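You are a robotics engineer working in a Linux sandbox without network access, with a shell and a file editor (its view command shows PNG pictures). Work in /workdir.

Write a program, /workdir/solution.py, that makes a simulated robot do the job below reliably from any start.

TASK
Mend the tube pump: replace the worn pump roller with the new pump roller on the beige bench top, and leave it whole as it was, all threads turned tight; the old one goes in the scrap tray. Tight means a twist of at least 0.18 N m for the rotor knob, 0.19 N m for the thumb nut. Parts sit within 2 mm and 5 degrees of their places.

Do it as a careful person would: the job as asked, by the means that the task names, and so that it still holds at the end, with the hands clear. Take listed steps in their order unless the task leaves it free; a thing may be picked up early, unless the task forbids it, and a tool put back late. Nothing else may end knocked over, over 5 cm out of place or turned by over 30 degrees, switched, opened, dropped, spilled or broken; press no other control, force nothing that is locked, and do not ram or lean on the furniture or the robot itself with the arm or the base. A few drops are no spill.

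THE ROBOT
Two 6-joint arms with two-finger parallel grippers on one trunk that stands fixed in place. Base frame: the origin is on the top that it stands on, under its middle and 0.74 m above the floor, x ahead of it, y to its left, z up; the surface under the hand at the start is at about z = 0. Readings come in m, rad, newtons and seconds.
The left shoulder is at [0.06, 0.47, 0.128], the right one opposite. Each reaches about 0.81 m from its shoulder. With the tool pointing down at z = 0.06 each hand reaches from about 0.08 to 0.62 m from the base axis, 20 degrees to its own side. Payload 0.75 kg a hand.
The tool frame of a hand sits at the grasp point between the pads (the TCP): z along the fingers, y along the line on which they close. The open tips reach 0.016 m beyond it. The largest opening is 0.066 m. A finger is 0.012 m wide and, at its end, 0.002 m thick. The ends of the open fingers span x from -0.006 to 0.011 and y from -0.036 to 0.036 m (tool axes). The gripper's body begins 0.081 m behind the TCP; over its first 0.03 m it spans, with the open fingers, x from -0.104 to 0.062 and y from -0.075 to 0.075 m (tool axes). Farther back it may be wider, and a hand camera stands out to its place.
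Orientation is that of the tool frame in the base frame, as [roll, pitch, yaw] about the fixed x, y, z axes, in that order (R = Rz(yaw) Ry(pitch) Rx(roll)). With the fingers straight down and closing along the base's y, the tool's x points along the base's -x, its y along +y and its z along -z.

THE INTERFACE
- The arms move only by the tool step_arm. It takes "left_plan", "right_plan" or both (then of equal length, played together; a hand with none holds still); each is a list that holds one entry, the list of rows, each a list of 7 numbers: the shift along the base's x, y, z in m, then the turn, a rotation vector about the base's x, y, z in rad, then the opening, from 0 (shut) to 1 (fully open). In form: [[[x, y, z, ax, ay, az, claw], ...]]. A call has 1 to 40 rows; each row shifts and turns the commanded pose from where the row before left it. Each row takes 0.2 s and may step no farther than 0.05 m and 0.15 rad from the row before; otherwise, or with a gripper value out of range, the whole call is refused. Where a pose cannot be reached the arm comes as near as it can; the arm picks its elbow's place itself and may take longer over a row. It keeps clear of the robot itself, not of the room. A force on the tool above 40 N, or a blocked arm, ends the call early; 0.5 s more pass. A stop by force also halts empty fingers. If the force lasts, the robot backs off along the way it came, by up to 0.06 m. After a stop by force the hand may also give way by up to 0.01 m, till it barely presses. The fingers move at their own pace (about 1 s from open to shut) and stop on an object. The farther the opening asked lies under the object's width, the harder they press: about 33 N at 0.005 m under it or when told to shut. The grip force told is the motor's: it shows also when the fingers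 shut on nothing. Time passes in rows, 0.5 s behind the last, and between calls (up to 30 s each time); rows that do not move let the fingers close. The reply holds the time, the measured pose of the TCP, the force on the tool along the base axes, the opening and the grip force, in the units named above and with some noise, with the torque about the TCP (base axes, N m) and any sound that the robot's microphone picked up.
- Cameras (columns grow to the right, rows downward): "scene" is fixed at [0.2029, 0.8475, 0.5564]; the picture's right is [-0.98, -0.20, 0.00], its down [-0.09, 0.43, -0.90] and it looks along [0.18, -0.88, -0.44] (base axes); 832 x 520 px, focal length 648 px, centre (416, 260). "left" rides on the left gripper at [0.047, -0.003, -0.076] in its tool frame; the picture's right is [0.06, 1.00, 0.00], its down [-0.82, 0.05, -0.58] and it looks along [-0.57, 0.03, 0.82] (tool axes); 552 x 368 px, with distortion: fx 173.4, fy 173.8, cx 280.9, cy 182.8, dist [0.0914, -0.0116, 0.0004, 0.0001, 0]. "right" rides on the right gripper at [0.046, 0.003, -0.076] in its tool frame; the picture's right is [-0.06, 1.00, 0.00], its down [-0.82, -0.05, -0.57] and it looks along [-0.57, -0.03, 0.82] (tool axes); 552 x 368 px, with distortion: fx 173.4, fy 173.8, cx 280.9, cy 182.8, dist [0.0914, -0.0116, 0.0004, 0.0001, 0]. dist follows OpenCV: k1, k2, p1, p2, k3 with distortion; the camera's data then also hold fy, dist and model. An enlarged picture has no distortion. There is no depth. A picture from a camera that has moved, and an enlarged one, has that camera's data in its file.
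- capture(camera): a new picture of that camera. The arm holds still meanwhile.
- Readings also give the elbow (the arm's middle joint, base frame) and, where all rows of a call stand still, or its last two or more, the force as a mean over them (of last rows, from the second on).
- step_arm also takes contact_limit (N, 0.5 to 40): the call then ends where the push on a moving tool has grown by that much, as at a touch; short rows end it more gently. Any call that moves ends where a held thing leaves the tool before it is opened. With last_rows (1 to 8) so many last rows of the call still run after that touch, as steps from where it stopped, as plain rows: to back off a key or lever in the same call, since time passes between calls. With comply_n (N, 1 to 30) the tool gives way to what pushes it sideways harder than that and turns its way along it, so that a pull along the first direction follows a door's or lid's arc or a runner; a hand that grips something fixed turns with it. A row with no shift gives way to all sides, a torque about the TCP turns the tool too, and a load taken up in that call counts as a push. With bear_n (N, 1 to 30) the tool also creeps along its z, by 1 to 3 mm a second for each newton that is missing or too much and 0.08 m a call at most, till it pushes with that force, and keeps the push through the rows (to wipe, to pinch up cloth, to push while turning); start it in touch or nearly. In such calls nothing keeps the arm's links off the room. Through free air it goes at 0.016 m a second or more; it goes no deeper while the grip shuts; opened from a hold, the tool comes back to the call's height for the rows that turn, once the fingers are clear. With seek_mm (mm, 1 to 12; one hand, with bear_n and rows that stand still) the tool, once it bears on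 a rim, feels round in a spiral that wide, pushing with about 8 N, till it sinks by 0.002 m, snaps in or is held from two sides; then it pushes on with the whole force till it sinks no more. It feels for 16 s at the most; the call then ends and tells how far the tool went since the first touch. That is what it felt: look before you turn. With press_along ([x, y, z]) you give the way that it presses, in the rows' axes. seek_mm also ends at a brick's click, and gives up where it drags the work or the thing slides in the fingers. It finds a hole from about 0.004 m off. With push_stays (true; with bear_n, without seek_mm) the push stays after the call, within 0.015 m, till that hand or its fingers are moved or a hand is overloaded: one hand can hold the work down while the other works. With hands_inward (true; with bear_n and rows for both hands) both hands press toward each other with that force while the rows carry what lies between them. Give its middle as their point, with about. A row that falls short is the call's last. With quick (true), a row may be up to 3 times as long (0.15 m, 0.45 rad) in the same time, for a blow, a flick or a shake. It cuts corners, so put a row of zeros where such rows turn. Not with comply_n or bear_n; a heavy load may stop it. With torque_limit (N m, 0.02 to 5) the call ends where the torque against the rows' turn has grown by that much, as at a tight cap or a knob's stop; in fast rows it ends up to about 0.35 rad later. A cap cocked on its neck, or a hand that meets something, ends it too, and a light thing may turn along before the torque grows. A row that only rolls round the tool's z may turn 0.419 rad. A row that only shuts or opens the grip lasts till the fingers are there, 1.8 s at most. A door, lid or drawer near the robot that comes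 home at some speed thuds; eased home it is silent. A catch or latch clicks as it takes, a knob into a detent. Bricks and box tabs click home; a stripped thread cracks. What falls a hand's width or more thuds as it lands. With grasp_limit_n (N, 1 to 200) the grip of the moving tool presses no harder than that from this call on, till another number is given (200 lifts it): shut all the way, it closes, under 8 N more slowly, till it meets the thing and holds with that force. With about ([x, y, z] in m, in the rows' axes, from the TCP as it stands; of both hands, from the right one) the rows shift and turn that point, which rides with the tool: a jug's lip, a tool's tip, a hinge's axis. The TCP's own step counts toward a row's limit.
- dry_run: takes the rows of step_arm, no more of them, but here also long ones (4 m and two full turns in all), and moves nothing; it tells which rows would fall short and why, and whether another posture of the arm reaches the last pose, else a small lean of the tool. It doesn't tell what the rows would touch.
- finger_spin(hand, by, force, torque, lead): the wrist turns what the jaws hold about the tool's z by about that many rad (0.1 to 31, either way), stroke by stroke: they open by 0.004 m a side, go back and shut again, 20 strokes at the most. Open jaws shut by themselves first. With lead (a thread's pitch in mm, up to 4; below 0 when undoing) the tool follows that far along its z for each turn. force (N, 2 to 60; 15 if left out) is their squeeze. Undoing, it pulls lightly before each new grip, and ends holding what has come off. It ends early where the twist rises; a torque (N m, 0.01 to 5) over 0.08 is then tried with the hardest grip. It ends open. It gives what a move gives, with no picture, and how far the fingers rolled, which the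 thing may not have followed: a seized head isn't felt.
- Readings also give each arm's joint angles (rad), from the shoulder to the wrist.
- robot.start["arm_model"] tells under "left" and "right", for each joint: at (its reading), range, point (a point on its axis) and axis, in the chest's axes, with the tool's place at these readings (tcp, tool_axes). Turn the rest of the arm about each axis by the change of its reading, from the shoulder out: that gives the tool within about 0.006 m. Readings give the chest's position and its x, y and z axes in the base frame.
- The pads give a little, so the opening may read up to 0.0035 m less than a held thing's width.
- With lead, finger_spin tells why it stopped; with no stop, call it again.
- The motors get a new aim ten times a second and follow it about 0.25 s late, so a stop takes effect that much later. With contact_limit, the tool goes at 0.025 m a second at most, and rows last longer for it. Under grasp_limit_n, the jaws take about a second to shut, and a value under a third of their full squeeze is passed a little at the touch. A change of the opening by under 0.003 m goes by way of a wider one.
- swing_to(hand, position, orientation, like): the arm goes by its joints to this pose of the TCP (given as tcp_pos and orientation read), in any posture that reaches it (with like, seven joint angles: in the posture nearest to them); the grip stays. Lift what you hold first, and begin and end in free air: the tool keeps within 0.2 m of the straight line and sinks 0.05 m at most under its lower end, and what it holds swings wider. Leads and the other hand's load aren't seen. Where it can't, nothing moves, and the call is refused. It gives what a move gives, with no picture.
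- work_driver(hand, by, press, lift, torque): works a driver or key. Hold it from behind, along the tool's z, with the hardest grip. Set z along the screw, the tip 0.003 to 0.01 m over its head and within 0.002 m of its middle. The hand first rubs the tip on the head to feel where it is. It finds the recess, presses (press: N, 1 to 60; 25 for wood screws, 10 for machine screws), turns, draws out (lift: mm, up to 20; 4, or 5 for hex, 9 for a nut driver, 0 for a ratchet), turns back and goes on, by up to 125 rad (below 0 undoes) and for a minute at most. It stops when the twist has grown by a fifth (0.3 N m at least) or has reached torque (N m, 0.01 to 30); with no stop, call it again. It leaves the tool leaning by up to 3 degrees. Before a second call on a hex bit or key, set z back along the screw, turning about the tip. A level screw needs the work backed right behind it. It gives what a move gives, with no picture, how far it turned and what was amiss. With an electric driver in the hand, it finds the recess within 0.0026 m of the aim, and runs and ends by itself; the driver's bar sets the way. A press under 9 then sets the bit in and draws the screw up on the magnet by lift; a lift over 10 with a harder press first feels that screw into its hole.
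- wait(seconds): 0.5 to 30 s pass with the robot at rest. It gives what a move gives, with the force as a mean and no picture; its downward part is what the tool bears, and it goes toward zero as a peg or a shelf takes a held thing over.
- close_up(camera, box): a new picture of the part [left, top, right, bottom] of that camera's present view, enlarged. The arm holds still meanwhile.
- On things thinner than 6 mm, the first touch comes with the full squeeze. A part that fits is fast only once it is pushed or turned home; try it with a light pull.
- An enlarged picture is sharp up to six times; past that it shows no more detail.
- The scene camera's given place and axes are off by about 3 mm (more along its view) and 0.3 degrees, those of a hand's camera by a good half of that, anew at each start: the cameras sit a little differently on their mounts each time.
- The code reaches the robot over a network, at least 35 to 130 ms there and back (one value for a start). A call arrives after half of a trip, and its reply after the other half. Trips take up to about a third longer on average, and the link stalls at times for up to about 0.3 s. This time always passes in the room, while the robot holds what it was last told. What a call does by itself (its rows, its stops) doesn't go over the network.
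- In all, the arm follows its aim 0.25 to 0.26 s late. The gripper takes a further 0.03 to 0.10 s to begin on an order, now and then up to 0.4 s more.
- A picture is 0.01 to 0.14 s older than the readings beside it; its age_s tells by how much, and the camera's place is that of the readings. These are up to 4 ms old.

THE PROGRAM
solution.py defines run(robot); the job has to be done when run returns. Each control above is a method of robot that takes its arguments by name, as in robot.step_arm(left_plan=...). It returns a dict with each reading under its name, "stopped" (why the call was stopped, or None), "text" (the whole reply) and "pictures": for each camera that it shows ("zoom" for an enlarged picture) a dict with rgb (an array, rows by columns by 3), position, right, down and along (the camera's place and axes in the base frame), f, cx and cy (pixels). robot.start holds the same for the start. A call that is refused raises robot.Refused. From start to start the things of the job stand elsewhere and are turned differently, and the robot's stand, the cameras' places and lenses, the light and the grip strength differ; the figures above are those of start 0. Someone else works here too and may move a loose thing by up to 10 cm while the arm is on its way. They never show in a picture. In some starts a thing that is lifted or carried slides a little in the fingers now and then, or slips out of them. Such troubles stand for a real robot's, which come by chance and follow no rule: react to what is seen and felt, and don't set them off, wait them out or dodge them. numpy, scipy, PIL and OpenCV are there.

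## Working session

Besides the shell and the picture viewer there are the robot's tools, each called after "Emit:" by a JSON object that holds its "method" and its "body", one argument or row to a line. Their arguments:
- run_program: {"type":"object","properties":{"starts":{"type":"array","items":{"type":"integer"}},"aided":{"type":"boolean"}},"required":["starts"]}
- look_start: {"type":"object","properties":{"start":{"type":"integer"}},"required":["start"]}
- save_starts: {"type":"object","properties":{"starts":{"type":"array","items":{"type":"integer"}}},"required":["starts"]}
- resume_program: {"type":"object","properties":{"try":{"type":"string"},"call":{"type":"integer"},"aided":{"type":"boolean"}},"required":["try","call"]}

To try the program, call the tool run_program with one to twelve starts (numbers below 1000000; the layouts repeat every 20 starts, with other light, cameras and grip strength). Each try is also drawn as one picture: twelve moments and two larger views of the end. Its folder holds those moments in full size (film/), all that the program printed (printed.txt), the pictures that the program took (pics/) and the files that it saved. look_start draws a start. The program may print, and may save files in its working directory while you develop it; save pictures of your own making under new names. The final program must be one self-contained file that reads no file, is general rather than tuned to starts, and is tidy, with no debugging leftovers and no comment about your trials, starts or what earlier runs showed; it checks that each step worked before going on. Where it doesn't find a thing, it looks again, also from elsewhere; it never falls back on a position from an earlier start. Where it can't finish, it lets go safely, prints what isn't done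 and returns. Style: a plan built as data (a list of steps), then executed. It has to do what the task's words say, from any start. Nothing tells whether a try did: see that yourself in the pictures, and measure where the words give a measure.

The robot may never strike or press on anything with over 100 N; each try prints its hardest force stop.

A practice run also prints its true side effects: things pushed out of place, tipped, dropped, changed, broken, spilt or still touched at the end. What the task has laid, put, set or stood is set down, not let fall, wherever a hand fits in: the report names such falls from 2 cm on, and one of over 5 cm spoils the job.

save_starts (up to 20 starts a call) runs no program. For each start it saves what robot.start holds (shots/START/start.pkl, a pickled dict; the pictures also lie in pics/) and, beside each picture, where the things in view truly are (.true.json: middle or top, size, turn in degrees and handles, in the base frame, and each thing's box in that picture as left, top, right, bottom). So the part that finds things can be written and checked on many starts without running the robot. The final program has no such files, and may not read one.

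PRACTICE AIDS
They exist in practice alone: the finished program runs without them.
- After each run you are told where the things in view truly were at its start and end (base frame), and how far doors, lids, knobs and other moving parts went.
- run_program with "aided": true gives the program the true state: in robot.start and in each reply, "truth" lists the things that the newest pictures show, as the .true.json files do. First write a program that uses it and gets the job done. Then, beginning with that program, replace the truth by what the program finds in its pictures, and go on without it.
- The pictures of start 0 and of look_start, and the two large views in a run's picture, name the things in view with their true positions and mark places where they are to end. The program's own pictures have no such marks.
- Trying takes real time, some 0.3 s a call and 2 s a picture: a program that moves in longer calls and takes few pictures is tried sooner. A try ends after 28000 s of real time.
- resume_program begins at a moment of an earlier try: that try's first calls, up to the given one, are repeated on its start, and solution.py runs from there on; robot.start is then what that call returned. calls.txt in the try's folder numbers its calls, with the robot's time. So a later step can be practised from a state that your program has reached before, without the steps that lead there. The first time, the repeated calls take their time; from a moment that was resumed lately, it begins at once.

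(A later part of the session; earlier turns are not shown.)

```bash
cd /workdir; grep -n "ROLL\|Trouble\|roll_over" runs/048_start560/trace.txt | sed 's/np.float64//g' | cut -c1-260| head -20; cat dev/p2_vision.py
```

```text
82:ROLL from [144.4, 197.7, 16.7] 179.8 64.6 [((inf), 'right'), ((0.1), 'left'), ((inf), 'right'), ((0.1), 'left'), ((inf), 'right'), ((0.1), 'left'), ((inf), 'right'), ((0.1), 'left')]
151:[249-266 t369] roll_over(guard) 
152:ROLL to bench [158.3, 197.0, 26.7] 123.8 [([152.0, 198.0, 26.0], 124, -118.0)]
153:ROLL from [158.3, 197.0, 26.7] 123.8 -118.1 [((inf), 'right'), ((0.1), 'left'), ((inf), 'right'), ((0.1), 'left')]
162:[266-285 t402] roll_over(guard) 
163:ROLL to bench [165.2, 197.4, 17.6] 0.0 [([159.0, 199.0, 17.0], 0, -117.0)]

# ---------------------------------------------------------------- fitting outlines to pictures

BENCH_COLOUR = np.array([190.0, 178.0, 148.0])
HAZE = np.array([49.0, 58.0, 58.0])    # the light that the clear guard adds to what is seen through it
CLIPPED = 250                          # the level from which a colour channel is overexposed
FINGER_TIP = np.array([(0.01325, 0.0235, -0.02), (0.00835, 0.0016, 0.016), (0.00835, -0.0001, 0.016),
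                       (-0.00167, -0.0001, 0.016), (-0.01115, 0.0025, -0.01)])
FINGER_BACK = np.array([(-0.024, 0.006, -0.045), (-0.024, 0.045, -0.045), (0.015, 0.045, -0.035)])


def tealness(rgb):
    return (rgb[..., 1] + rgb[..., 2] - 2 * rgb[..., 0]) / (rgb.sum(-1) + 30)


def redness(rgb):
    return (rgb[..., 0] - rgb[..., 1]) / (rgb.sum(-1) + 30)


def blueness(rgb):
    return rgb[..., 2] / (rgb.sum(-1) + 1)


def off_beige(rgb):
    """How far a colour's hue lies from the bench's."""
    return norm(rgb / (rgb.sum(-1, keepdims=True) + 1) - BENCH_COLOUR / BENCH_COLOUR.sum(), axis=-1)


def is_beige(rgb):
    return (off_beige(rgb) < 0.022) & (rgb.sum(-1) > 0.45 * BENCH_COLOUR.sum())


def is_red(rgb):
    return (redness(rgb) > 0.17) & (rgb[..., 1] < 1.25 * rgb[..., 2])


def is_black(rgb):
    return (rgb.max(-1) < np.where(blueness(rgb) > 0.29, 105, 60)) & (abs(tealness(rgb)) < 0.15)


def is_orange(rgb):
    return (redness(rgb) > 0.13) & (rgb[..., 1] > 1.25 * rgb[..., 2]) & (rgb[..., 0] > 120)


def is_brown(rgb):
    return (redness(rgb) > 0.055) & (rgb[..., 1] > 1.15 * rgb[..., 2]) & (rgb[..., 0] < 160)


def is_tinted(rgb):
    return (tealness(rgb) > -0.068) & (tealness(rgb) < 0.2) & (rgb.max(-1) > 80) & (rgb.max(-1) < 215)


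def is_white(rgb):
    return (blueness(rgb) > 0.308) & (abs(tealness(rgb)) < 0.06) & (rgb.min(-1) > 130)


def restored(rgb, clipped):
    """Colours with their overexposed green and red made up from the blue, in such a way that the bench is beige."""
    red, green, blue = np.moveaxis(rgb, -1, 0)
    green = np.maximum(green, clipped[..., 1] * 1.2 * blue)
    red = np.maximum(red, clipped[..., 0] * 0.89 * green ** 2 / (blue + 1))
    return np.float32(np.dstack([red, green, blue]))


def sample(image, pixels):
    grid = np.asarray(pixels, np.float32).reshape(len(pixels), -1, 2)
    found = cv2.remap(image, grid, None, cv2.INTER_LINEAR, borderMode=cv2.BORDER_REPLICATE)
    return found.reshape(pixels.shape[:-1] + image.shape[2:])


class View:
    """An undistorted picture with the pose of its camera."""

    def __init__(self, picture, camera, gains):
        self.rgb, self.ceiling = (picture["rgb"] * gains).astype(np.float32), CLIPPED * gains
        self.height, self.width = self.rgb.shape[:2]
        self.focal = picture["f"]
        self.centre = np.array([picture["cx"], picture["cy"]]) - 0.5
        self.camera = camera
        self.hidden = np.zeros((self.height, self.width), np.uint8)

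    def project(self, points):
        local = apply(inv(self.camera), points)
        return local[..., :2] / np.maximum(local[..., 2:], 0.005) * self.focal + self.centre

    def on_level(self, pixels, z):
        """Where the rays through these pixels meet the level z."""
        flat = (np.asarray(pixels, float) - self.centre) / self.focal
        rays = np.concatenate([flat, np.ones_like(flat[..., :1])], -1) @ self.camera[:3, :3].T
        return self.camera[:3, 3] + rays * (z - self.camera[2, 3]) / np.minimum(rays[..., 2:], -1e-3)

    def nearest(self, pixels):
        """Row and column of the pixel nearest to each of these."""
        columns, rows = np.moveaxis(np.clip(pixels + 0.5, 0, (self.width - 1, self.height - 1)).astype(int), -1, 0)
        return rows, columns

    def shows(self, pixels, margin=3):
        u, v = pixels[..., 0], pixels[..., 1]
        inside = (u > margin) & (u < self.width - 1 - margin) & (v > margin) & (v < self.height - 1 - margin)
        return inside & (self.hidden[self.nearest(pixels)] == 0)

    def cover(self, points, grow=0):
        """Mask of the pixels that a convex body takes up."""
        mask = np.zeros_like(self.hidden)
        hull = cv2.convexHull(np.clip(self.project(points), -5000, 5000).round().astype(np.int32))
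        cv2.fillConvexPoly(mask, hull, 1)
        if grow:
            cv2.polylines(mask, [hull], True, int(grow > 0), 2 * abs(grow))
        return mask

    def hide(self, points, grow=4):
        self.hidden |= self.cover(points, grow)

    def outline(self, points, spacing=4.0):
        """Points along the silhouette of a convex body, with their outward normals in the picture."""
        pixels = self.project(points)
        first = cv2.convexHull(pixels.astype(np.float32), returnPoints=False)[:, 0]
        second = np.roll(first, -1)
        sides = pixels[second] - pixels[first]
        lengths = norm(sides, axis=1) + 1e-9
        marks = np.r_[0, np.cumsum(lengths)]
        along = np.arange(0, min(marks[-1], 20000) - 1e-6, spacing)
        side = np.searchsorted(marks, along, side="right") - 1
        share = ((along - marks[side]) / lengths[side])[:, None]
        normals = np.c_[sides[side, 1], -sides[side, 0]] / lengths[side, None]
        return points[first[side]] * (1 - share) + points[second[side]] * share, normals


# Edge rules: from the colours just inside and just outside of an edge, how well it suits a body.

def teal_on_white(inner, outer):
    suits = (tealness(inner) > 0.07) & (tealness(outer) < tealness(inner) - 0.04)
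    return (outer[..., 0] - inner[..., 0]) * suits


def white_on_teal(inner, outer):
    return teal_on_white(outer, inner)


def darker(inner, outer):
    contrast = np.maximum(outer.max(-1) - inner.max(-1), 200 * (tealness(outer) - tealness(inner)))
    return contrast * (tealness(inner) < 0.1)


def dark(inner, outer):
    """Black plastic, whose gloss is a neutral grey, whereas a shadow on the bench is brownish."""
    return darker(inner, outer) * (inner.max(-1) < np.where(blueness(inner) > 0.305, 145, 100))


def brown(inner, outer):
    return darker(inner, outer) * (inner.max(-1) < 178)


def orange(inner, outer):
    return 400 * (redness(inner) - redness(outer)) * (redness(inner) > 0.09)


def tinted(inner, outer):
    return 900 * (np.minimum(tealness(inner), 0) - np.minimum(tealness(outer), 0))


def hazy(inner, outer):
    haze = inner - 0.56 * outer
    glow = np.clip(haze @ HAZE / (HAZE @ HAZE), 0.6, 1.3)[..., None]
    return np.maximum(tinted(inner, outer), norm(inner - outer, axis=-1) - 1.5 * norm(haze - glow * HAZE, axis=-1))


def white(inner, outer):
    return 0.5 * (inner[..., 2] - outer[..., 2]) + 0.4 * tinted(inner, outer)


def find_edges(view, pixels, normals, rule, reach):
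    """Offset along each normal to the best edge within reach, and that edge's strength."""
    steps = np.arange(-reach - 4, reach + 4.1, 0.5)
    line = pixels[:, None] + normals[:, None] * steps[None, :, None]
    across = normals[:, None, ::-1] * (-1, 1)
    colours = sum(sample(view.rgb, line + k * across) for k in (-1, 0, 1)) / 3
    wide = rule(colours[:, :-8], colours[:, 8:])
    steps = steps[4:-4]
    sharp = norm(colours[:, 6:-2] - colours[:, 2:-6], axis=-1)
    score = np.sqrt(np.maximum(wide, 0) * sharp) * (1 - 0.4 * (steps / (reach + 2)) ** 2)
    best, row = np.argmax(score[:, 4:-4], axis=1) + 4, np.arange(len(pixels))
    near = best[:, None] + np.arange(-2, 3)
    peak = near[row, np.argmax(sharp[row[:, None], near], axis=1)]
    before, at, after = (sharp[row, peak + k] for k in (-2, 0, 2))
    fine = np.clip(0.5 * (before - after) / np.minimum(before - 2 * at + after, -1e-6), -0.6, 0.6)
    return steps[peak] + fine, wide[row, best]


class Silhouette:
    """Edge source for a thing made of convex bodies.

    An upright hole (radius, top, x, y) shows only clear of the bench, where the one rim is seen through the other.
    """

    def __init__(self, rule, *bodies, holes=()):
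        self.rule, self.bodies, self.holes = rule, bodies, holes

    def __call__(self, view, pose):
        placed = [apply(pose, points) for points in self.bodies]
        for points in placed:
            rim, normals = view.outline(points)
            pixels = view.project(rim)
            keep = view.shows(pixels)
            for other in placed:
                if other is not points:
                    keep &= sample(view.cover(other, 2), pixels) == 0
            yield rim[keep], normals[keep], self.rule
        for radius, top, x, y in self.holes if pose[2, 3] > 0.02 else ():
            rims = [apply(pose, ring(radius, z, x, y)) for z in (0, top)]
            for near, far in (rims, rims[::-1]):
                rim, normals = view.outline(near, 3)
                pixels = view.project(rim)
                keep = view.shows(pixels) & (sample(view.cover(far), pixels) > 0)
                yield rim[keep], -normals[keep], self.rule


def finger_edges(gap):
    """Edge source for the two fingertips, in the tool's frame."""
    def source(view, pose):
        for side in (-1, 1):
            corners = apply(pose, (FINGER_TIP + (0, gap / 2, 0)) * (1, side, 1))
            pixels = view.project(corners)
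            for first, low, high in ((0, 0.5, 0.9), (2, 0.15, 0.85), (3, 0.1, 0.6)):
                way = pixels[first + 1] - pixels[first]
                normal = side * np.array([-way[1], way[0]]) / norm(way)
                share = np.linspace(low, high, 16)[:, None]
                yield corners[first] + share * (corners[first + 1] - corners[first]), np.tile(normal, (16, 1)), dark
    return source


class Fit:
    """A body's pose, refined until its edges lie on those in the pictures.

    `freedom` holds how far the pose may be off along and about its own axes. `share` is the part
    of the visible outline that was found in place, `count` the number of those edge points.
    """

    def __init__(self, views, source, pose, freedom, reaches=(8, 5, 3, 2), strength=14):
        freedom = np.maximum(freedom, 1e-7)
        self.pose, self.share, self.count = pose, 0.0, 0
        change = np.zeros(6)
        for reach in reaches:
            slopes, offsets, total = [np.zeros((0, 6))], [np.zeros(0)], 0
            for view in views:
                for points, normals, rule in source(view, self.pose):
                    if len(points):
                        offset, found = find_edges(view, view.project(points), normals, rule, reach)
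                        slopes.append(self._slopes(view, points, normals)[found > strength])
                        offsets.append(offset[found > strength])
                        total += len(points)
            slopes, offsets, step = np.vstack(slopes), np.concatenate(offsets), np.zeros(6)
            for width in np.linspace(reach, 0.3 + reach / 8, 6):
                weights = 1 / (1 + ((offsets - slopes @ step) / width) ** 2) ** 2
                stiffness = slopes.T @ (slopes * weights[:, None]) + np.diag(freedom ** -2.0)
                step = np.linalg.solve(stiffness, slopes.T @ (weights * offsets) - change / freedom ** 2)
            change += step
            self.pose = self.pose @ frame(step[:3], step[3:])
            self.count = int(np.sum(abs(offsets - slopes @ step) < 1.2))
            self.share = self.count / max(total, 1)

    def _slopes(self, view, points, normals):
        """How far each edge point moves along its normal as the pose changes."""
        local = apply(inv(view.camera), points)
        flat = local[:, :2] / local[:, 2:]
        pull = np.c_[normals, -np.sum(normals * flat, axis=1)] * view.focal / local[:, 2:]
        pull = pull @ view.camera[:3, :3].T @ self.pose[:3, :3]
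        return np.c_[pull, np.cross(apply(inv(self.pose), points), pull)]


# ---------------------------------------------------------------- searching pictures for a thing in any pose

CORNER_WAYS, NORMALS = (ring(1, 0, count=32)[first::2, :2].astype(np.float32) for first in (0, 1))


class Evidence:
    """How much each pixel of a view looks like a thing's outline, for each way that the outline may face."""

    def __init__(self, view, edges, colour):
        self.view, self.bodies = view, [np.float32(body[::4].T) for body in edges.bodies]
        self.colour = cv2.blur(np.float32(colour(view.rgb)), (5, 5))
        self.pixels = np.dstack(np.meshgrid(np.arange(view.width), np.arange(view.height)))
        beside = [sample(cv2.GaussianBlur(view.rgb, (0, 0), 0.8), self.pixels + 2 * normal) for normal in NORMALS]
        self.distances = []
        for index in range(len(NORMALS)):
            outer, left, inner, right = (beside[index - turn] for turn in (0, 4, 8, 12))
            edge = (edges.rule(inner, outer) > 14) & (2 * norm(left - right, axis=-1) < norm(inner - outer, axis=-1))
            self.distances.append(cv2.distanceTransform(np.uint8(~edge | (view.hidden > 0)), cv2.DIST_L2, 3))

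    def vote(self, points):
        """How far the view shows the thing's colour at each of these points."""
        pixels = self.view.project(points)
        return np.where(self.view.shows(pixels), self.colour[self.view.nearest(pixels)], 0.3)

    def maps(self, blur):
        """The worth of an outline at each pixel: near a fitting edge, in little clutter, with the colour inside."""
        width, maps = blur * self.view.focal, []
        for normal, distance in zip(NORMALS, self.distances):
            near = np.maximum(1 - distance / width, 0)
            colour = sample(self.colour, self.pixels - normal * (width / 2 + 3))
            maps.append(near - 0.5 * cv2.blur(near, (int(4 * width + 15),) * 2) - 0.3 * (1 - colour))
        return np.where(self.view.shows(self.pixels), maps, 0.1)

    def polygon(self, body, poses):
        """The corners of a convex body's outline in the picture, for each of many poses."""
        local = np.float32(inv(self.view.camera) @ poses)
        points = local[:, :3, :3] @ body + local[:, :3, 3:]
        flat = points[:, :2] / np.maximum(points[:, 2:], 0.005)
        corners = np.take_along_axis(flat, np.argmax(CORNER_WAYS @ flat, axis=2)[:, None], 2).swapaxes(1, 2)
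        return corners * self.view.focal + self.view.centre

    def likeness(self, poses, blur):
        """The mean worth of the thing's outline in each of many poses."""
        maps, scores = self.maps(blur), []
        for batch in np.array_split(poses, len(poses) // 1000 + 1):
            polygons, worth, length = [self.polygon(body, batch) for body in self.bodies], 0, 0
            for corners in polygons:
                sides = np.roll(corners, -1, axis=1) - corners
                pixels = corners + np.linspace(0.1, 0.9, 5)[:, None, None, None] * sides
                weights = np.broadcast_to(norm(sides, axis=-1), pixels.shape[:-1])
                for other in polygons:
                    if other is not corners:
                        extent = np.sum(other * CORNER_WAYS, -1)[:, None]
                        weights = weights * np.any(pixels @ CORNER_WAYS.T > extent, -1)
                worth += np.sum(weights * maps[(np.arange(len(NORMALS)), *self.view.nearest(pixels))], axis=(0, 2))
                length += np.sum(weights, axis=(0, 2))
            scores.append(worth / length)
        return np.concatenate(scores)


def climb(score, places, turns, stride, rng, climbers=200, tries=20):
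    """The best (score, place, turn) reached from the likeliest of many guesses, by ever finer random steps."""
    best = np.argsort(-score(places, turns, 0.03))[:climbers]
    for spread in np.geomspace(1, 0.15, 10):
        steps = spread * rng.normal(size=(climbers * tries, 6)) * rng.random((climbers * tries, 1))
        steps[::tries] = 0
        origins = np.repeat(best, tries)
        places = places[origins] + stride * steps[:, :3]
        turns = Rotation.from_rotvec(0.35 * steps[:, 3:]) * turns[origins]
        scores = score(places, turns, 0.003 + 0.027 * spread)
        best = scores.reshape(climbers, tries).argmax(1) + tries * np.arange(climbers)
    top = int(scores.argmax())
    return scores[top], places[top], turns[top]
```

```bash
cd /workdir; rm -rf /tmp/dev_048; cp -r dev /tmp/dev_048; sh dev/build.sh; cat dev/build.sh; tail -30 solution.py | cut -c1-200; df -h /workdir | tail -1
```

```text
# usage: build.sh [statefile stepindex]
cd /workdir; cat dev/p[0-9]_*.py dev/hook.py dev/x3.py > solution.py
if [ -n "$1" ]; then R="execute(robot,restore('$1',robot),PLAN[$2:$3])"; else R="_run(robot)"; fi
python3 - "$R" <<'P'
import sys,ast
s=open('/workdir/solution.py').read().replace('    RESUME','    '+sys.argv[1]); ast.parse(s); open('/workdir/solution.py','w').write(s)
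P
date
Job.true_up=_u
_cl=Job.clutter_at
def _c(s,*a):
    r=_cl(s,*a); print('      clutter',len(r)); return r
Job.clutter_at=_c
_climb=climb
def climb(*a,**k):
    r=_climb(*a,**k); print('      climb',round(r[0],2),mm(r[1])); return r
_vo=Job.views_of
def _vo2(s,place,kind):
    n=len(VIEWS); vs=_vo(s,place,kind)
    for k,v in enumerate(vs): VIEWS[n+k]['camera']=v.camera; VIEWS[n+k]['search']=(place,s.pump.copy(),[(p.name,p.place,s.pose_of(p)) for p in s.parts.values()])
    return vs
Job.views_of=_vo2
_se=Job.search
def _se2(s,part,place):
    r=_se(s,part,place); p=s.pose_of(part); print('SEARCHED',part.name,'views',len(VIEWS),r,part.place,mm(apply(inv(s.pump),part.kind.middle(p))),dg(tilt(p))); return r
Job.search=_se2
def _wrap(verb):
    f=getattr(Job,verb)
    def g(s,*a):
        print('=====',verb,*a); r=f(s,*a); state(verb+'_'+'_'.join(a).replace(' ','_'),s,ROBOT[0]); return r
    setattr(Job,verb,g)
for v in 'look_round take_off scrap put_on tighten'.split(): _wrap(v)
_run=run
def summary():
    L=open('trace.txt').read().split('\n'); builtins.print('calls',ROBOT[0].n,'t',round(ROBOT[0].t),*[l[:110] for l in L if l.startswith(('Trouble','Not done','The pump'))][:8],sep=' | ')
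def body(robot):
    _run(robot)
def run(robot): dev_run(robot,body); summary()
/dev/vda        252G  9.4G   72G  12% /
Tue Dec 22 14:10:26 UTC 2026
```

Emit:
{"method": "run_program", "body": {
  "starts": [409,560,570,571,572,573,574,575,576,577,578,579]
}}

```text
start 409: the program ran to its end; ended at 1134 s after 951 calls; force stops 0; side effects: none; picture: runs/049_start409/film.png
truly, at the start (base frame, m): pump roller middle [0.213, 0.203, 0.011], turned -107.0 degrees; pump roller middle [0.329, 0.066, 0.087], turned -90.0 degrees; rotor disc middle [0.32, 0.05, 0.105], turned -90.0 degrees; pump guard middle [0.32, 0.05, 0.124], turned -90.0 degrees; rotor knob middle [0.32, 0.05, 0.122], turned -90.0 degrees; thumb nut middle [0.32, 0.1, 0.134], turned -90.0 degrees; thumb nut middle [0.32, 0.0, 0.134], turned -90.0 degrees; worn pump roller middle [0.302, 0.05, 0.087], turned -90.0 degrees; pump scrap top [0.462, -0.148, 0.004], turned -100.0 degrees; pump drive middle [0.32, 0.05, 0.06], turned -90.0 degrees; leaflet middle [0.549, 0.153, 0.133], turned -93.0 degrees; scrap tray middle [0.462, -0.148, 0.014], turned -100.0 degrees; pinion middle [0.28, -0.41, 0.011], turned -88.0 degrees
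truly, at the end (base frame, m): pump roller middle [0.302, 0.05, 0.087], turned -47.0 degrees; pump roller middle [0.33, 0.035, 0.087], turned -89.0 degrees; pump roller middle [0.329, 0.067, 0.087], turned -89.0 degrees; rotor disc middle [0.32, 0.051, 0.105], turned -89.0 degrees; pump guard middle [0.32, 0.05, 0.124], turned -89.0 degrees; rotor knob middle [0.32, 0.051, 0.122], turned 29.0 degrees; thumb nut middle [0.319, 0.101, 0.134], turned 30.0 degrees; thumb nut middle [0.321, 0.001, 0.134], turned -31.0 degrees; worn pump roller middle [0.463, -0.149, 0.015], turned -98.0 degrees; pinion middle [0.28, -0.41, 0.011], turned -88.0 degrees; clamp finger middle [0.4, -0.45, 0.018], turned -96.0 degrees; pump drive middle [0.32, 0.051, 0.06], turned -89.0 degrees
calls | 951 | t | 1134 | Trouble: the right hand is held up | The pump is mended.

start 560: the program ran to its end; ended at 1219 s after 1028 calls; force stops 0; side effects: none; picture: runs/049_start560/film.png
truly, at the start (base frame, m): pump roller middle [0.416, -0.091, 0.011], turned 25.0 degrees; pump roller middle [0.329, 0.034, 0.087], turned -90.0 degrees; rotor disc middle [0.32, 0.05, 0.105], turned -90.0 degrees; pump guard middle [0.32, 0.05, 0.124], turned -90.0 degrees; rotor knob middle [0.32, 0.05, 0.122], turned -90.0 degrees; thumb nut middle [0.32, 0.1, 0.134], turned -90.0 degrees; thumb nut middle [0.32, 0.0, 0.134], turned -90.0 degrees; worn pump roller middle [0.302, 0.05, 0.087], turned -90.0 degrees; pump scrap top [0.279, -0.145, 0.004], turned -84.0 degrees; scrap tray middle [0.279, -0.145, 0.014], turned -84.0 degrees; pump drive middle [0.32, 0.05, 0.06], turned -90.0 degrees; leaflet middle [0.529, 0.193, 0.133], turned -99.0 degrees; pinion middle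 [0.28, -0.41, 0.011], turned -88.0 degrees
truly, at the end (base frame, m): pump roller middle [0.301, 0.049, 0.087], turned 176.0 degrees; pump roller middle [0.329, 0.033, 0.087], turned -90.0 degrees; rotor disc middle [0.32, 0.05, 0.105], turned -90.0 degrees; pump guard middle [0.32, 0.05, 0.124], turned -90.0 degrees; rotor knob middle [0.32, 0.05, 0.122], turned -175.0 degrees; thumb nut middle [0.32, 0.1, 0.134], turned -31.0 degrees; thumb nut middle [0.319, 0.0, 0.134], turned 47.0 degrees; worn pump roller middle [0.282, -0.143, 0.015], turned -116.0 degrees; pump scrap top [0.279, -0.145, 0.004], turned -84.0 degrees; pinion middle [0.28, -0.41, 0.011], turned -88.0 degrees; scrap tray middle [0.279, -0.145, 0.014], turned -84.0 degrees; clamp finger middle [0.4, -0.45, 0.018], turned -96.0 degrees; pump drive middle [0.32, 0.05, 0.06], turned -90.0 degrees
calls | 1028 | t | 1219 | Trouble: stopped in row 12 (left hand): the held thing left the tool; the commanded pose is now the measured o | Trouble: the new roller does not go on | The pump is mended.

start 570: the program ran to its end; ended at 1092 s after 870 calls; force stops 0; side effects: none; picture: runs/049_start570/film.png
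truly, at the start (base frame, m): pump roller middle [0.23, 0.203, 0.011], turned -136.0 degrees; pump roller middle [0.379, -0.016, 0.087], turned -90.0 degrees; rotor disc middle [0.37, 0.0, 0.105], turned -90.0 degrees; pump guard middle [0.37, 0.0, 0.124], turned -90.0 degrees; rotor knob middle [0.37, 0.0, 0.122], turned -90.0 degrees; thumb nut middle [0.37, 0.05, 0.134], turned -90.0 degrees; thumb nut middle [0.37, -0.05, 0.134], turned -90.0 degrees; worn pump roller middle [0.351, 0.0, 0.087], turned -90.0 degrees; pump scrap top [0.336, -0.172, 0.004], turned -53.0 degrees; pump drive middle [0.37, 0.0, 0.06], turned -90.0 degrees; scrap tray middle [0.336, -0.172, 0.014], turned -53.0 degrees; leaflet middle [0.556, 0.107, 0.133], turned -91.0 degrees
truly, at the end (base frame, m): pump roller middle [0.352, 0.002, 0.087], turned -74.0 degrees; pump roller middle [0.38, -0.013, 0.087], turned -88.0 degrees; rotor disc middle [0.371, 0.003, 0.105], turned -89.0 degrees; pump guard middle [0.37, 0.003, 0.124], turned -88.0 degrees; rotor knob middle [0.371, 0.002, 0.122], turned 3.0 degrees; thumb nut middle [0.369, 0.052, 0.134], turned 6.0 degrees; thumb nut middle [0.372, -0.048, 0.134], turned -68.0 degrees; worn pump roller middle [0.337, -0.174, 0.015], turned -26.0 degrees; pump scrap top [0.336, -0.172, 0.004], turned -53.0 degrees; scrap tray middle [0.336, -0.172, 0.014], turned -53.0 degrees
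calls | 870 | t | 1092 | Trouble: the right nut is not where it was | The pump is mended.

start 571: the program ran to its end; ended at 1043 s after 839 calls; force stops 0; side effects: none; picture: runs/049_start571/film.png
truly, at the start (base frame, m): pump roller middle [0.286, 0.18, 0.011], turned -93.0 degrees; pump roller middle [0.279, 0.034, 0.087], turned -90.0 degrees; rotor disc middle [0.27, 0.05, 0.105], turned -90.0 degrees; pump guard middle [0.27, 0.05, 0.124], turned -90.0 degrees; rotor knob middle [0.27, 0.05, 0.122], turned -90.0 degrees; thumb nut middle [0.27, 0.1, 0.134], turned -90.0 degrees; thumb nut middle [0.27, 0.0, 0.134], turned -90.0 degrees; worn pump roller middle [0.252, 0.05, 0.087], turned -90.0 degrees; pump scrap top [0.251, -0.214, 0.004], turned -117.0 degrees; leaflet middle [0.49, 0.164, 0.133], turned -90.0 degrees; pump drive middle [0.27, 0.05, 0.06], turned -90.0 degrees; scrap tray middle [0.251, -0.214, 0.014], turned -117.0 degrees; pinion middle [0.23, -0.41, 0.011], turned -88.0 degrees
truly, at the end (base frame, m): pump roller middle [0.252, 0.05, 0.087], turned -34.0 degrees; pump roller middle [0.279, 0.034, 0.087], turned -90.0 degrees; rotor disc middle [0.27, 0.05, 0.105], turned -90.0 degrees; pump guard middle [0.27, 0.05, 0.124], turned -90.0 degrees; rotor knob middle [0.27, 0.05, 0.122], turned -2.0 degrees; thumb nut middle [0.27, 0.1, 0.134], turned -18.0 degrees; thumb nut middle [0.27, 0.0, 0.134], turned 3.0 degrees; worn pump roller middle [0.251, -0.209, 0.015], turned -90.0 degrees; pump scrap top [0.251, -0.214, 0.004], turned -117.0 degrees; pinion middle [0.23, -0.41, 0.011], turned -88.0 degrees; scrap tray middle [0.251, -0.214, 0.014], turned -117.0 degrees; clamp finger middle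 [0.35, -0.45, 0.018], turned -96.0 degrees; pump drive middle [0.27, 0.05, 0.06], turned -90.0 degrees
calls | 839 | t | 1043 | The pump is mended.

start 572: the program ran to its end; ended at 974 s after 774 calls; force stops 0; side effects: none; picture: runs/049_start572/film.png
truly, at the start (base frame, m): pump roller middle [0.156, 0.159, 0.011], turned -167.0 degrees; pump roller middle [0.279, 0.034, 0.087], turned -90.0 degrees; rotor disc middle [0.27, 0.05, 0.105], turned -90.0 degrees; pump guard middle [0.27, 0.05, 0.124], turned -90.0 degrees; rotor knob middle [0.27, 0.05, 0.122], turned -90.0 degrees; thumb nut middle [0.27, 0.1, 0.134], turned -90.0 degrees; thumb nut middle [0.27, 0.0, 0.134], turned -90.0 degrees; worn pump roller middle [0.252, 0.05, 0.087], turned -90.0 degrees; pump scrap top [0.19, -0.139, 0.004], turned -53.0 degrees; pump drive middle [0.27, 0.05, 0.06], turned -90.0 degrees; leaflet middle [0.495, 0.19, 0.133], turned -85.0 degrees; scrap tray middle [0.19, -0.139, 0.014], turned -53.0 degrees; pinion middle [0.23, -0.41, 0.011], turned -88.0 degrees
truly, at the end (base frame, m): pump roller middle [0.252, 0.05, 0.087], turned -107.0 degrees; pump roller middle [0.279, 0.034, 0.087], turned -90.0 degrees; pump roller middle [0.279, 0.066, 0.087], turned -90.0 degrees; rotor disc middle [0.27, 0.05, 0.105], turned -90.0 degrees; pump guard middle [0.27, 0.05, 0.124], turned -90.0 degrees; rotor knob middle [0.27, 0.05, 0.122], turned 43.0 degrees; thumb nut middle [0.27, 0.1, 0.134], turned 2.0 degrees; thumb nut middle [0.27, 0.0, 0.134], turned -35.0 degrees; worn pump roller middle [0.193, -0.138, 0.015], turned -22.0 degrees; pump scrap top [0.19, -0.139, 0.004], turned -53.0 degrees; pinion middle [0.23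, -0.41, 0.011], turned -88.0 degrees; clamp finger middle [0.35, -0.45, 0.018], turned -96.0 degrees; scrap tray middle [0.19, -0.139, 0.014], turned -53.0 degrees; pump drive middle [0.27, 0.05, 0.06], turned -90.0 degrees; leaflet middle [0.495, 0.19, 0.133], turned -85.0 degrees
calls | 774 | t | 974 | The pump is mended.

start 573: the program ran to its end; ended at 1052 s after 905 calls; force stops 0; side effects: none; picture: runs/049_start573/film.png
truly, at the start (base frame, m): pump roller middle [0.282, 0.227, 0.011], turned 60.0 degrees; pump roller middle [0.329, 0.066, 0.087], turned -90.0 degrees; rotor disc middle [0.32, 0.05, 0.105], turned -90.0 degrees; pump guard middle [0.32, 0.05, 0.124], turned -90.0 degrees; rotor knob middle [0.32, 0.05, 0.122], turned -90.0 degrees; thumb nut middle [0.32, 0.1, 0.134], turned -90.0 degrees; thumb nut middle [0.32, 0.0, 0.134], turned -90.0 degrees; worn pump roller middle [0.302, 0.05, 0.087], turned -90.0 degrees; pump scrap top [0.25, -0.159, 0.004], turned -90.0 degrees; pump drive middle [0.32, 0.05, 0.06], turned -90.0 degrees; scrap tray middle [0.25, -0.159, 0.014], turned -90.0 degrees; leaflet middle [0.551, 0.106, 0.133], turned -88.0 degrees; pinion middle [0.28, -0.41, 0.011], turned -88.0 degrees
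truly, at the end (base frame, m): pump roller middle [0.301, 0.049, 0.087], turned 106.0 degrees; pump roller middle [0.329, 0.033, 0.087], turned -90.0 degrees; pump roller middle [0.329, 0.065, 0.087], turned -90.0 degrees; rotor disc middle [0.32, 0.049, 0.105], turned -90.0 degrees; pump guard middle [0.32, 0.049, 0.124], turned -90.0 degrees; rotor knob middle [0.32, 0.049, 0.122], turned -7.0 degrees; thumb nut middle [0.32, 0.099, 0.134], turned 0.0 degrees; thumb nut middle [0.32, -0.001, 0.134], turned 9.0 degrees; worn pump roller middle [0.249, -0.161, 0.015], turned -121.0 degrees; pump scrap top [0.25, -0.159, 0.004], turned -90.0 degrees; pinion middle [0.28, -0.41, 0.011], turned -88.0 degrees; scrap tray middle [0.25, -0.159, 0.014], turned -90.0 degrees; clamp finger middle [0.4, -0.45, 0.018], turned -96.0 degrees; pump drive middle [0.32, 0.049, 0.06], turned -90.0 degrees
calls | 905 | t | 1052 | The pump is mended.

start 574: the program ran to its end; ended at 1004 s after 784 calls; force stops 0; side effects: none; picture: runs/049_start574/film.png
truly, at the start (base frame, m): pump roller middle [0.317, 0.16, 0.011], turned 169.0 degrees; pump roller middle [0.329, 0.034, 0.087], turned -90.0 degrees; rotor disc middle [0.32, 0.05, 0.105], turned -90.0 degrees; pump guard middle [0.32, 0.05, 0.124], turned -90.0 degrees; rotor knob middle [0.32, 0.05, 0.122], turned -90.0 degrees; thumb nut middle [0.32, 0.1, 0.134], turned -90.0 degrees; thumb nut middle [0.32, 0.0, 0.134], turned -90.0 degrees; worn pump roller middle [0.302, 0.05, 0.087], turned -90.0 degrees; pump scrap top [0.327, -0.215, 0.004], turned -94.0 degrees; pump drive middle [0.32, 0.05, 0.06], turned -90.0 degrees; leaflet middle [0.514, 0.181, 0.133], turned -94.0 degrees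; scrap tray middle [0.327, -0.215, 0.014], turned -94.0 degrees
truly, at the end (base frame, m): pump roller middle [0.302, 0.05, 0.087], turned -115.0 degrees; pump roller middle [0.329, 0.034, 0.087], turned -90.0 degrees; rotor disc middle [0.32, 0.05, 0.105], turned -90.0 degrees; pump guard middle [0.32, 0.049, 0.124], turned -90.0 degrees; rotor knob middle [0.32, 0.05, 0.122], turned 4.0 degrees; thumb nut middle [0.32, 0.1, 0.134], turned -21.0 degrees; thumb nut middle [0.32, 0.0, 0.134], turned 0.0 degrees; worn pump roller middle [0.33, -0.219, 0.015], turned -116.0 degrees; pump scrap top [0.327, -0.215, 0.004], turned -94.0 degrees; pinion middle [0.28, -0.41, 0.011], turned -88.0 degrees; scrap tray middle [0.327, -0.215, 0.014], turned -94.0 degrees; clamp finger middle [0.4, -0.45, 0.018], turned -96.0 degrees; pump drive middle [0.32, 0.05, 0.06], turned -90.0 degrees
calls | 784 | t | 1004 | The pump is mended.

start 575: the program ran to its end; ended at 964 s after 778 calls; force stops 0; side effects: none; picture: runs/049_start575/film.png
truly, at the start (base frame, m): pump roller middle [0.209, -0.085, 0.011], turned 8.0 degrees; pump roller middle [0.329, 0.066, 0.087], turned -90.0 degrees; rotor disc middle [0.32, 0.05, 0.105], turned -90.0 degrees; pump guard middle [0.32, 0.05, 0.124], turned -90.0 degrees; rotor knob middle [0.32, 0.05, 0.122], turned -90.0 degrees; thumb nut middle [0.32, 0.1, 0.134], turned -90.0 degrees; thumb nut middle [0.32, 0.0, 0.134], turned -90.0 degrees; worn pump roller middle [0.302, 0.05, 0.087], turned -90.0 degrees; pump scrap top [0.347, -0.194, 0.004], turned -114.0 degrees; pump drive middle [0.32, 0.05, 0.06], turned -90.0 degrees; scrap tray middle [0.347, -0.194, 0.014], turned -114.0 degrees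; leaflet middle [0.54, 0.026, 0.133], turned -88.0 degrees; pinion middle [0.28, -0.41, 0.011], turned -88.0 degrees; clamp finger middle [0.4, -0.45, 0.018], turned -96.0 degrees
truly, at the end (base frame, m): pump roller middle [0.305, 0.054, 0.087], turned -32.0 degrees; pump roller middle [0.332, 0.072, 0.087], turned -85.0 degrees; rotor disc middle [0.324, 0.055, 0.105], turned -85.0 degrees; pump guard middle [0.324, 0.056, 0.124], turned -85.0 degrees; rotor knob middle [0.324, 0.055, 0.122], turned 2.0 degrees; thumb nut middle [0.32, 0.105, 0.134], turned 13.0 degrees; thumb nut middle [0.328, 0.006, 0.134], turned 1.0 degrees; worn pump roller middle [0.347, -0.192, 0.015], turned -146.0 degrees; pump scrap top [0.348, -0.194, 0.004], turned -114.0 degrees; pinion middle [0.28, -0.41, 0.011], turned -88.0 degrees; scrap tray middle [0.348, -0.194, 0.014], turned -114.0 degrees; clamp finger middle [0.4, -0.45, 0.018], turned -96.0 degrees; pump drive middle [0.324, 0.055, 0.06], turned -85.0 degrees
calls | 778 | t | 964 | The pump is mended.

start 576: the program ran to its end; ended at 1287 s after 1086 calls; force stops 0; side effects: none; picture: runs/049_start576/film.png
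truly, at the start (base frame, m): pump roller middle [0.427, 0.114, 0.011], turned 60.0 degrees; pump roller middle [0.379, -0.016, 0.087], turned -90.0 degrees; pump roller middle [0.379, 0.016, 0.087], turned -90.0 degrees; rotor disc middle [0.37, 0.0, 0.105], turned -90.0 degrees; pump guard middle [0.37, 0.0, 0.124], turned -90.0 degrees; rotor knob middle [0.37, 0.0, 0.122], turned -90.0 degrees; thumb nut middle [0.37, 0.05, 0.134], turned -90.0 degrees; thumb nut middle [0.37, -0.05, 0.134], turned -90.0 degrees; worn pump roller middle [0.351, 0.0, 0.087], turned -90.0 degrees; pump scrap top [0.38, -0.155, 0.004], turned -108.0 degrees; pump drive middle [0.37, 0.0, 0.06], turned -90.0 degrees; scrap tray middle [0.38, -0.155, 0.014], turned -108.0 degrees; leaflet middle [0.591, 0.082, 0.133], turned -91.0 degrees
truly, at the end (base frame, m): pump roller middle [0.352, 0.0, 0.087], turned -178.0 degrees; pump roller middle [0.38, -0.016, 0.087], turned -90.0 degrees; pump roller middle [0.38, 0.016, 0.087], turned -90.0 degrees; rotor disc middle [0.371, 0.0, 0.105], turned -89.0 degrees; pump guard middle [0.371, -0.001, 0.124], turned -89.0 degrees; rotor knob middle [0.371, 0.0, 0.122], turned -5.0 degrees; thumb nut middle [0.37, 0.05, 0.134], turned -110.0 degrees; thumb nut middle [0.371, -0.05, 0.134], turned -6.0 degrees; worn pump roller middle [0.379, -0.152, 0.015], turned -76.0 degrees; pump scrap top [0.38, -0.154, 0.004], turned -108.0 degrees; pinion middle [0.33, -0.46, 0.011], turned -88.0 degrees; scrap tray middle [0.38, -0.154, 0.014], turned -108.0 degrees
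calls | 1086 | t | 1287 | Trouble: the new roller is not where it was | Trouble: the new roller does not go on | The pump is mended.

start 577: the program ran to its end; ended at 1059 s after 833 calls; force stops 0; side effects: none; picture: runs/049_start577/film.png
truly, at the start (base frame, m): pump roller middle [0.322, 0.188, 0.011], turned -97.0 degrees; pump roller middle [0.329, 0.066, 0.087], turned -90.0 degrees; rotor disc middle [0.32, 0.05, 0.105], turned -90.0 degrees; pump guard middle [0.32, 0.05, 0.124], turned -90.0 degrees; rotor knob middle [0.32, 0.05, 0.122], turned -90.0 degrees; thumb nut middle [0.32, 0.1, 0.134], turned -90.0 degrees; thumb nut middle [0.32, 0.0, 0.134], turned -90.0 degrees; worn pump roller middle [0.302, 0.05, 0.087], turned -90.0 degrees; pump scrap top [0.365, -0.217, 0.004], turned -83.0 degrees; pump drive middle [0.32, 0.05, 0.06], turned -90.0 degrees; leaflet middle [0.555, 0.081, 0.133], turned -87.0 degrees; scrap tray middle [0.365, -0.217, 0.014], turned -83.0 degrees; pinion middle [0.28, -0.41, 0.011], turned -88.0 degrees
truly, at the end (base frame, m): pump roller middle [0.302, 0.05, 0.087], turned -142.0 degrees; pump roller middle [0.33, 0.034, 0.087], turned -90.0 degrees; pump roller middle [0.329, 0.066, 0.087], turned -90.0 degrees; rotor disc middle [0.32, 0.05, 0.105], turned -90.0 degrees; pump guard middle [0.32, 0.049, 0.124], turned -90.0 degrees; rotor knob middle [0.32, 0.05, 0.122], turned -1.0 degrees; thumb nut middle [0.32, 0.1, 0.134], turned -11.0 degrees; thumb nut middle [0.32, 0.0, 0.134], turned 17.0 degrees; worn pump roller middle [0.364, -0.22, 0.015], turned -113.0 degrees; pump scrap top [0.365, -0.217, 0.004], turned -83.0 degrees; pinion middle [0.28, -0.41, 0.011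], turned -88.0 degrees; scrap tray middle [0.365, -0.217, 0.014], turned -83.0 degrees; clamp finger middle [0.4, -0.45, 0.018], turned -96.0 degrees; pump drive middle [0.32, 0.05, 0.06], turned -90.0 degrees
calls | 833 | t | 1059 | Trouble: the disc is not where it was | The pump is mended.

start 578: the program ran to its end; ended at 1035 s after 790 calls; force stops 0; side effects: none; picture: runs/049_start578/film.png
truly, at the start (base frame, m): pump roller middle [0.272, 0.177, 0.011], turned 57.0 degrees; pump roller middle [0.379, 0.066, 0.087], turned -90.0 degrees; rotor disc middle [0.37, 0.05, 0.105], turned -90.0 degrees; pump guard middle [0.37, 0.05, 0.124], turned -90.0 degrees; rotor knob middle [0.37, 0.05, 0.122], turned -90.0 degrees; thumb nut middle [0.37, 0.1, 0.134], turned -90.0 degrees; thumb nut middle [0.37, 0.0, 0.134], turned -90.0 degrees; worn pump roller middle [0.351, 0.05, 0.087], turned -90.0 degrees; pump scrap top [0.404, -0.157, 0.004], turned -109.0 degrees; pump drive middle [0.37, 0.05, 0.06], turned -90.0 degrees; scrap tray middle [0.404, -0.157, 0.014], turned -109.0 degrees; leaflet middle [0.586, 0.063, 0.133], turned -93.0 degrees; pinion middle [0.33, -0.41, 0.011], turned -88.0 degrees
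truly, at the end (base frame, m): pump roller middle [0.352, 0.05, 0.087], turned 133.0 degrees; pump roller middle [0.38, 0.066, 0.087], turned -91.0 degrees; rotor disc middle [0.371, 0.05, 0.105], turned -90.0 degrees; pump guard middle [0.37, 0.05, 0.124], turned -91.0 degrees; rotor knob middle [0.371, 0.05, 0.122], turned -16.0 degrees; thumb nut middle [0.372, 0.1, 0.134], turned 7.0 degrees; thumb nut middle [0.37, 0.0, 0.134], turned 30.0 degrees; worn pump roller middle [0.403, -0.156, 0.015], turned -111.0 degrees; pump scrap top [0.404, -0.157, 0.004], turned -109.0 degrees; pinion middle [0.33, -0.41, 0.011], turned -88.0 degrees; clamp finger middle [0.45, -0.45, 0.018], turned -96.0 degrees; scrap tray middle [0.404, -0.157, 0.014], turned -109.0 degrees
calls | 790 | t | 1034 | The pump is mended.

start 579: the program ran to its end; ended at 1021 s after 846 calls; force stops 0; side effects: none; picture: runs/049_start579/film.png
truly, at the start (base frame, m): pump roller middle [0.23, 0.186, 0.011], turned 51.0 degrees; pump roller middle [0.279, -0.016, 0.087], turned -90.0 degrees; rotor disc middle [0.27, 0.0, 0.105], turned -90.0 degrees; pump guard middle [0.27, 0.0, 0.124], turned -90.0 degrees; rotor knob middle [0.27, 0.0, 0.122], turned -90.0 degrees; thumb nut middle [0.27, 0.05, 0.134], turned -90.0 degrees; thumb nut middle [0.27, -0.05, 0.134], turned -90.0 degrees; worn pump roller middle [0.251, 0.0, 0.087], turned -90.0 degrees; pump scrap top [0.231, -0.175, 0.004], turned -84.0 degrees; pump drive middle [0.27, 0.0, 0.06], turned -90.0 degrees; leaflet middle [0.474, 0.104, 0.133], turned -90.0 degrees; scrap tray middle [0.231, -0.175, 0.014], turned -84.0 degrees
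truly, at the end (base frame, m): pump roller middle [0.251, 0.0, 0.087], turned 98.0 degrees; pump roller middle [0.279, -0.016, 0.087], turned -90.0 degrees; rotor disc middle [0.27, 0.0, 0.105], turned -90.0 degrees; pump guard middle [0.27, 0.001, 0.124], turned -90.0 degrees; rotor knob middle [0.27, 0.0, 0.122], turned 1.0 degrees; thumb nut middle [0.27, 0.05, 0.134], turned 5.0 degrees; thumb nut middle [0.27, -0.05, 0.134], turned -80.0 degrees; worn pump roller middle [0.231, -0.174, 0.015], turned -71.0 degrees; pump scrap top [0.231, -0.175, 0.004], turned -84.0 degrees; pinion middle [0.23, -0.46, 0.011], turned -88.0 degrees; scrap tray middle [0.231, -0.175, 0.014], turned -84.0 degrees
calls | 846 | t | 1021 | The pump is mended.
```

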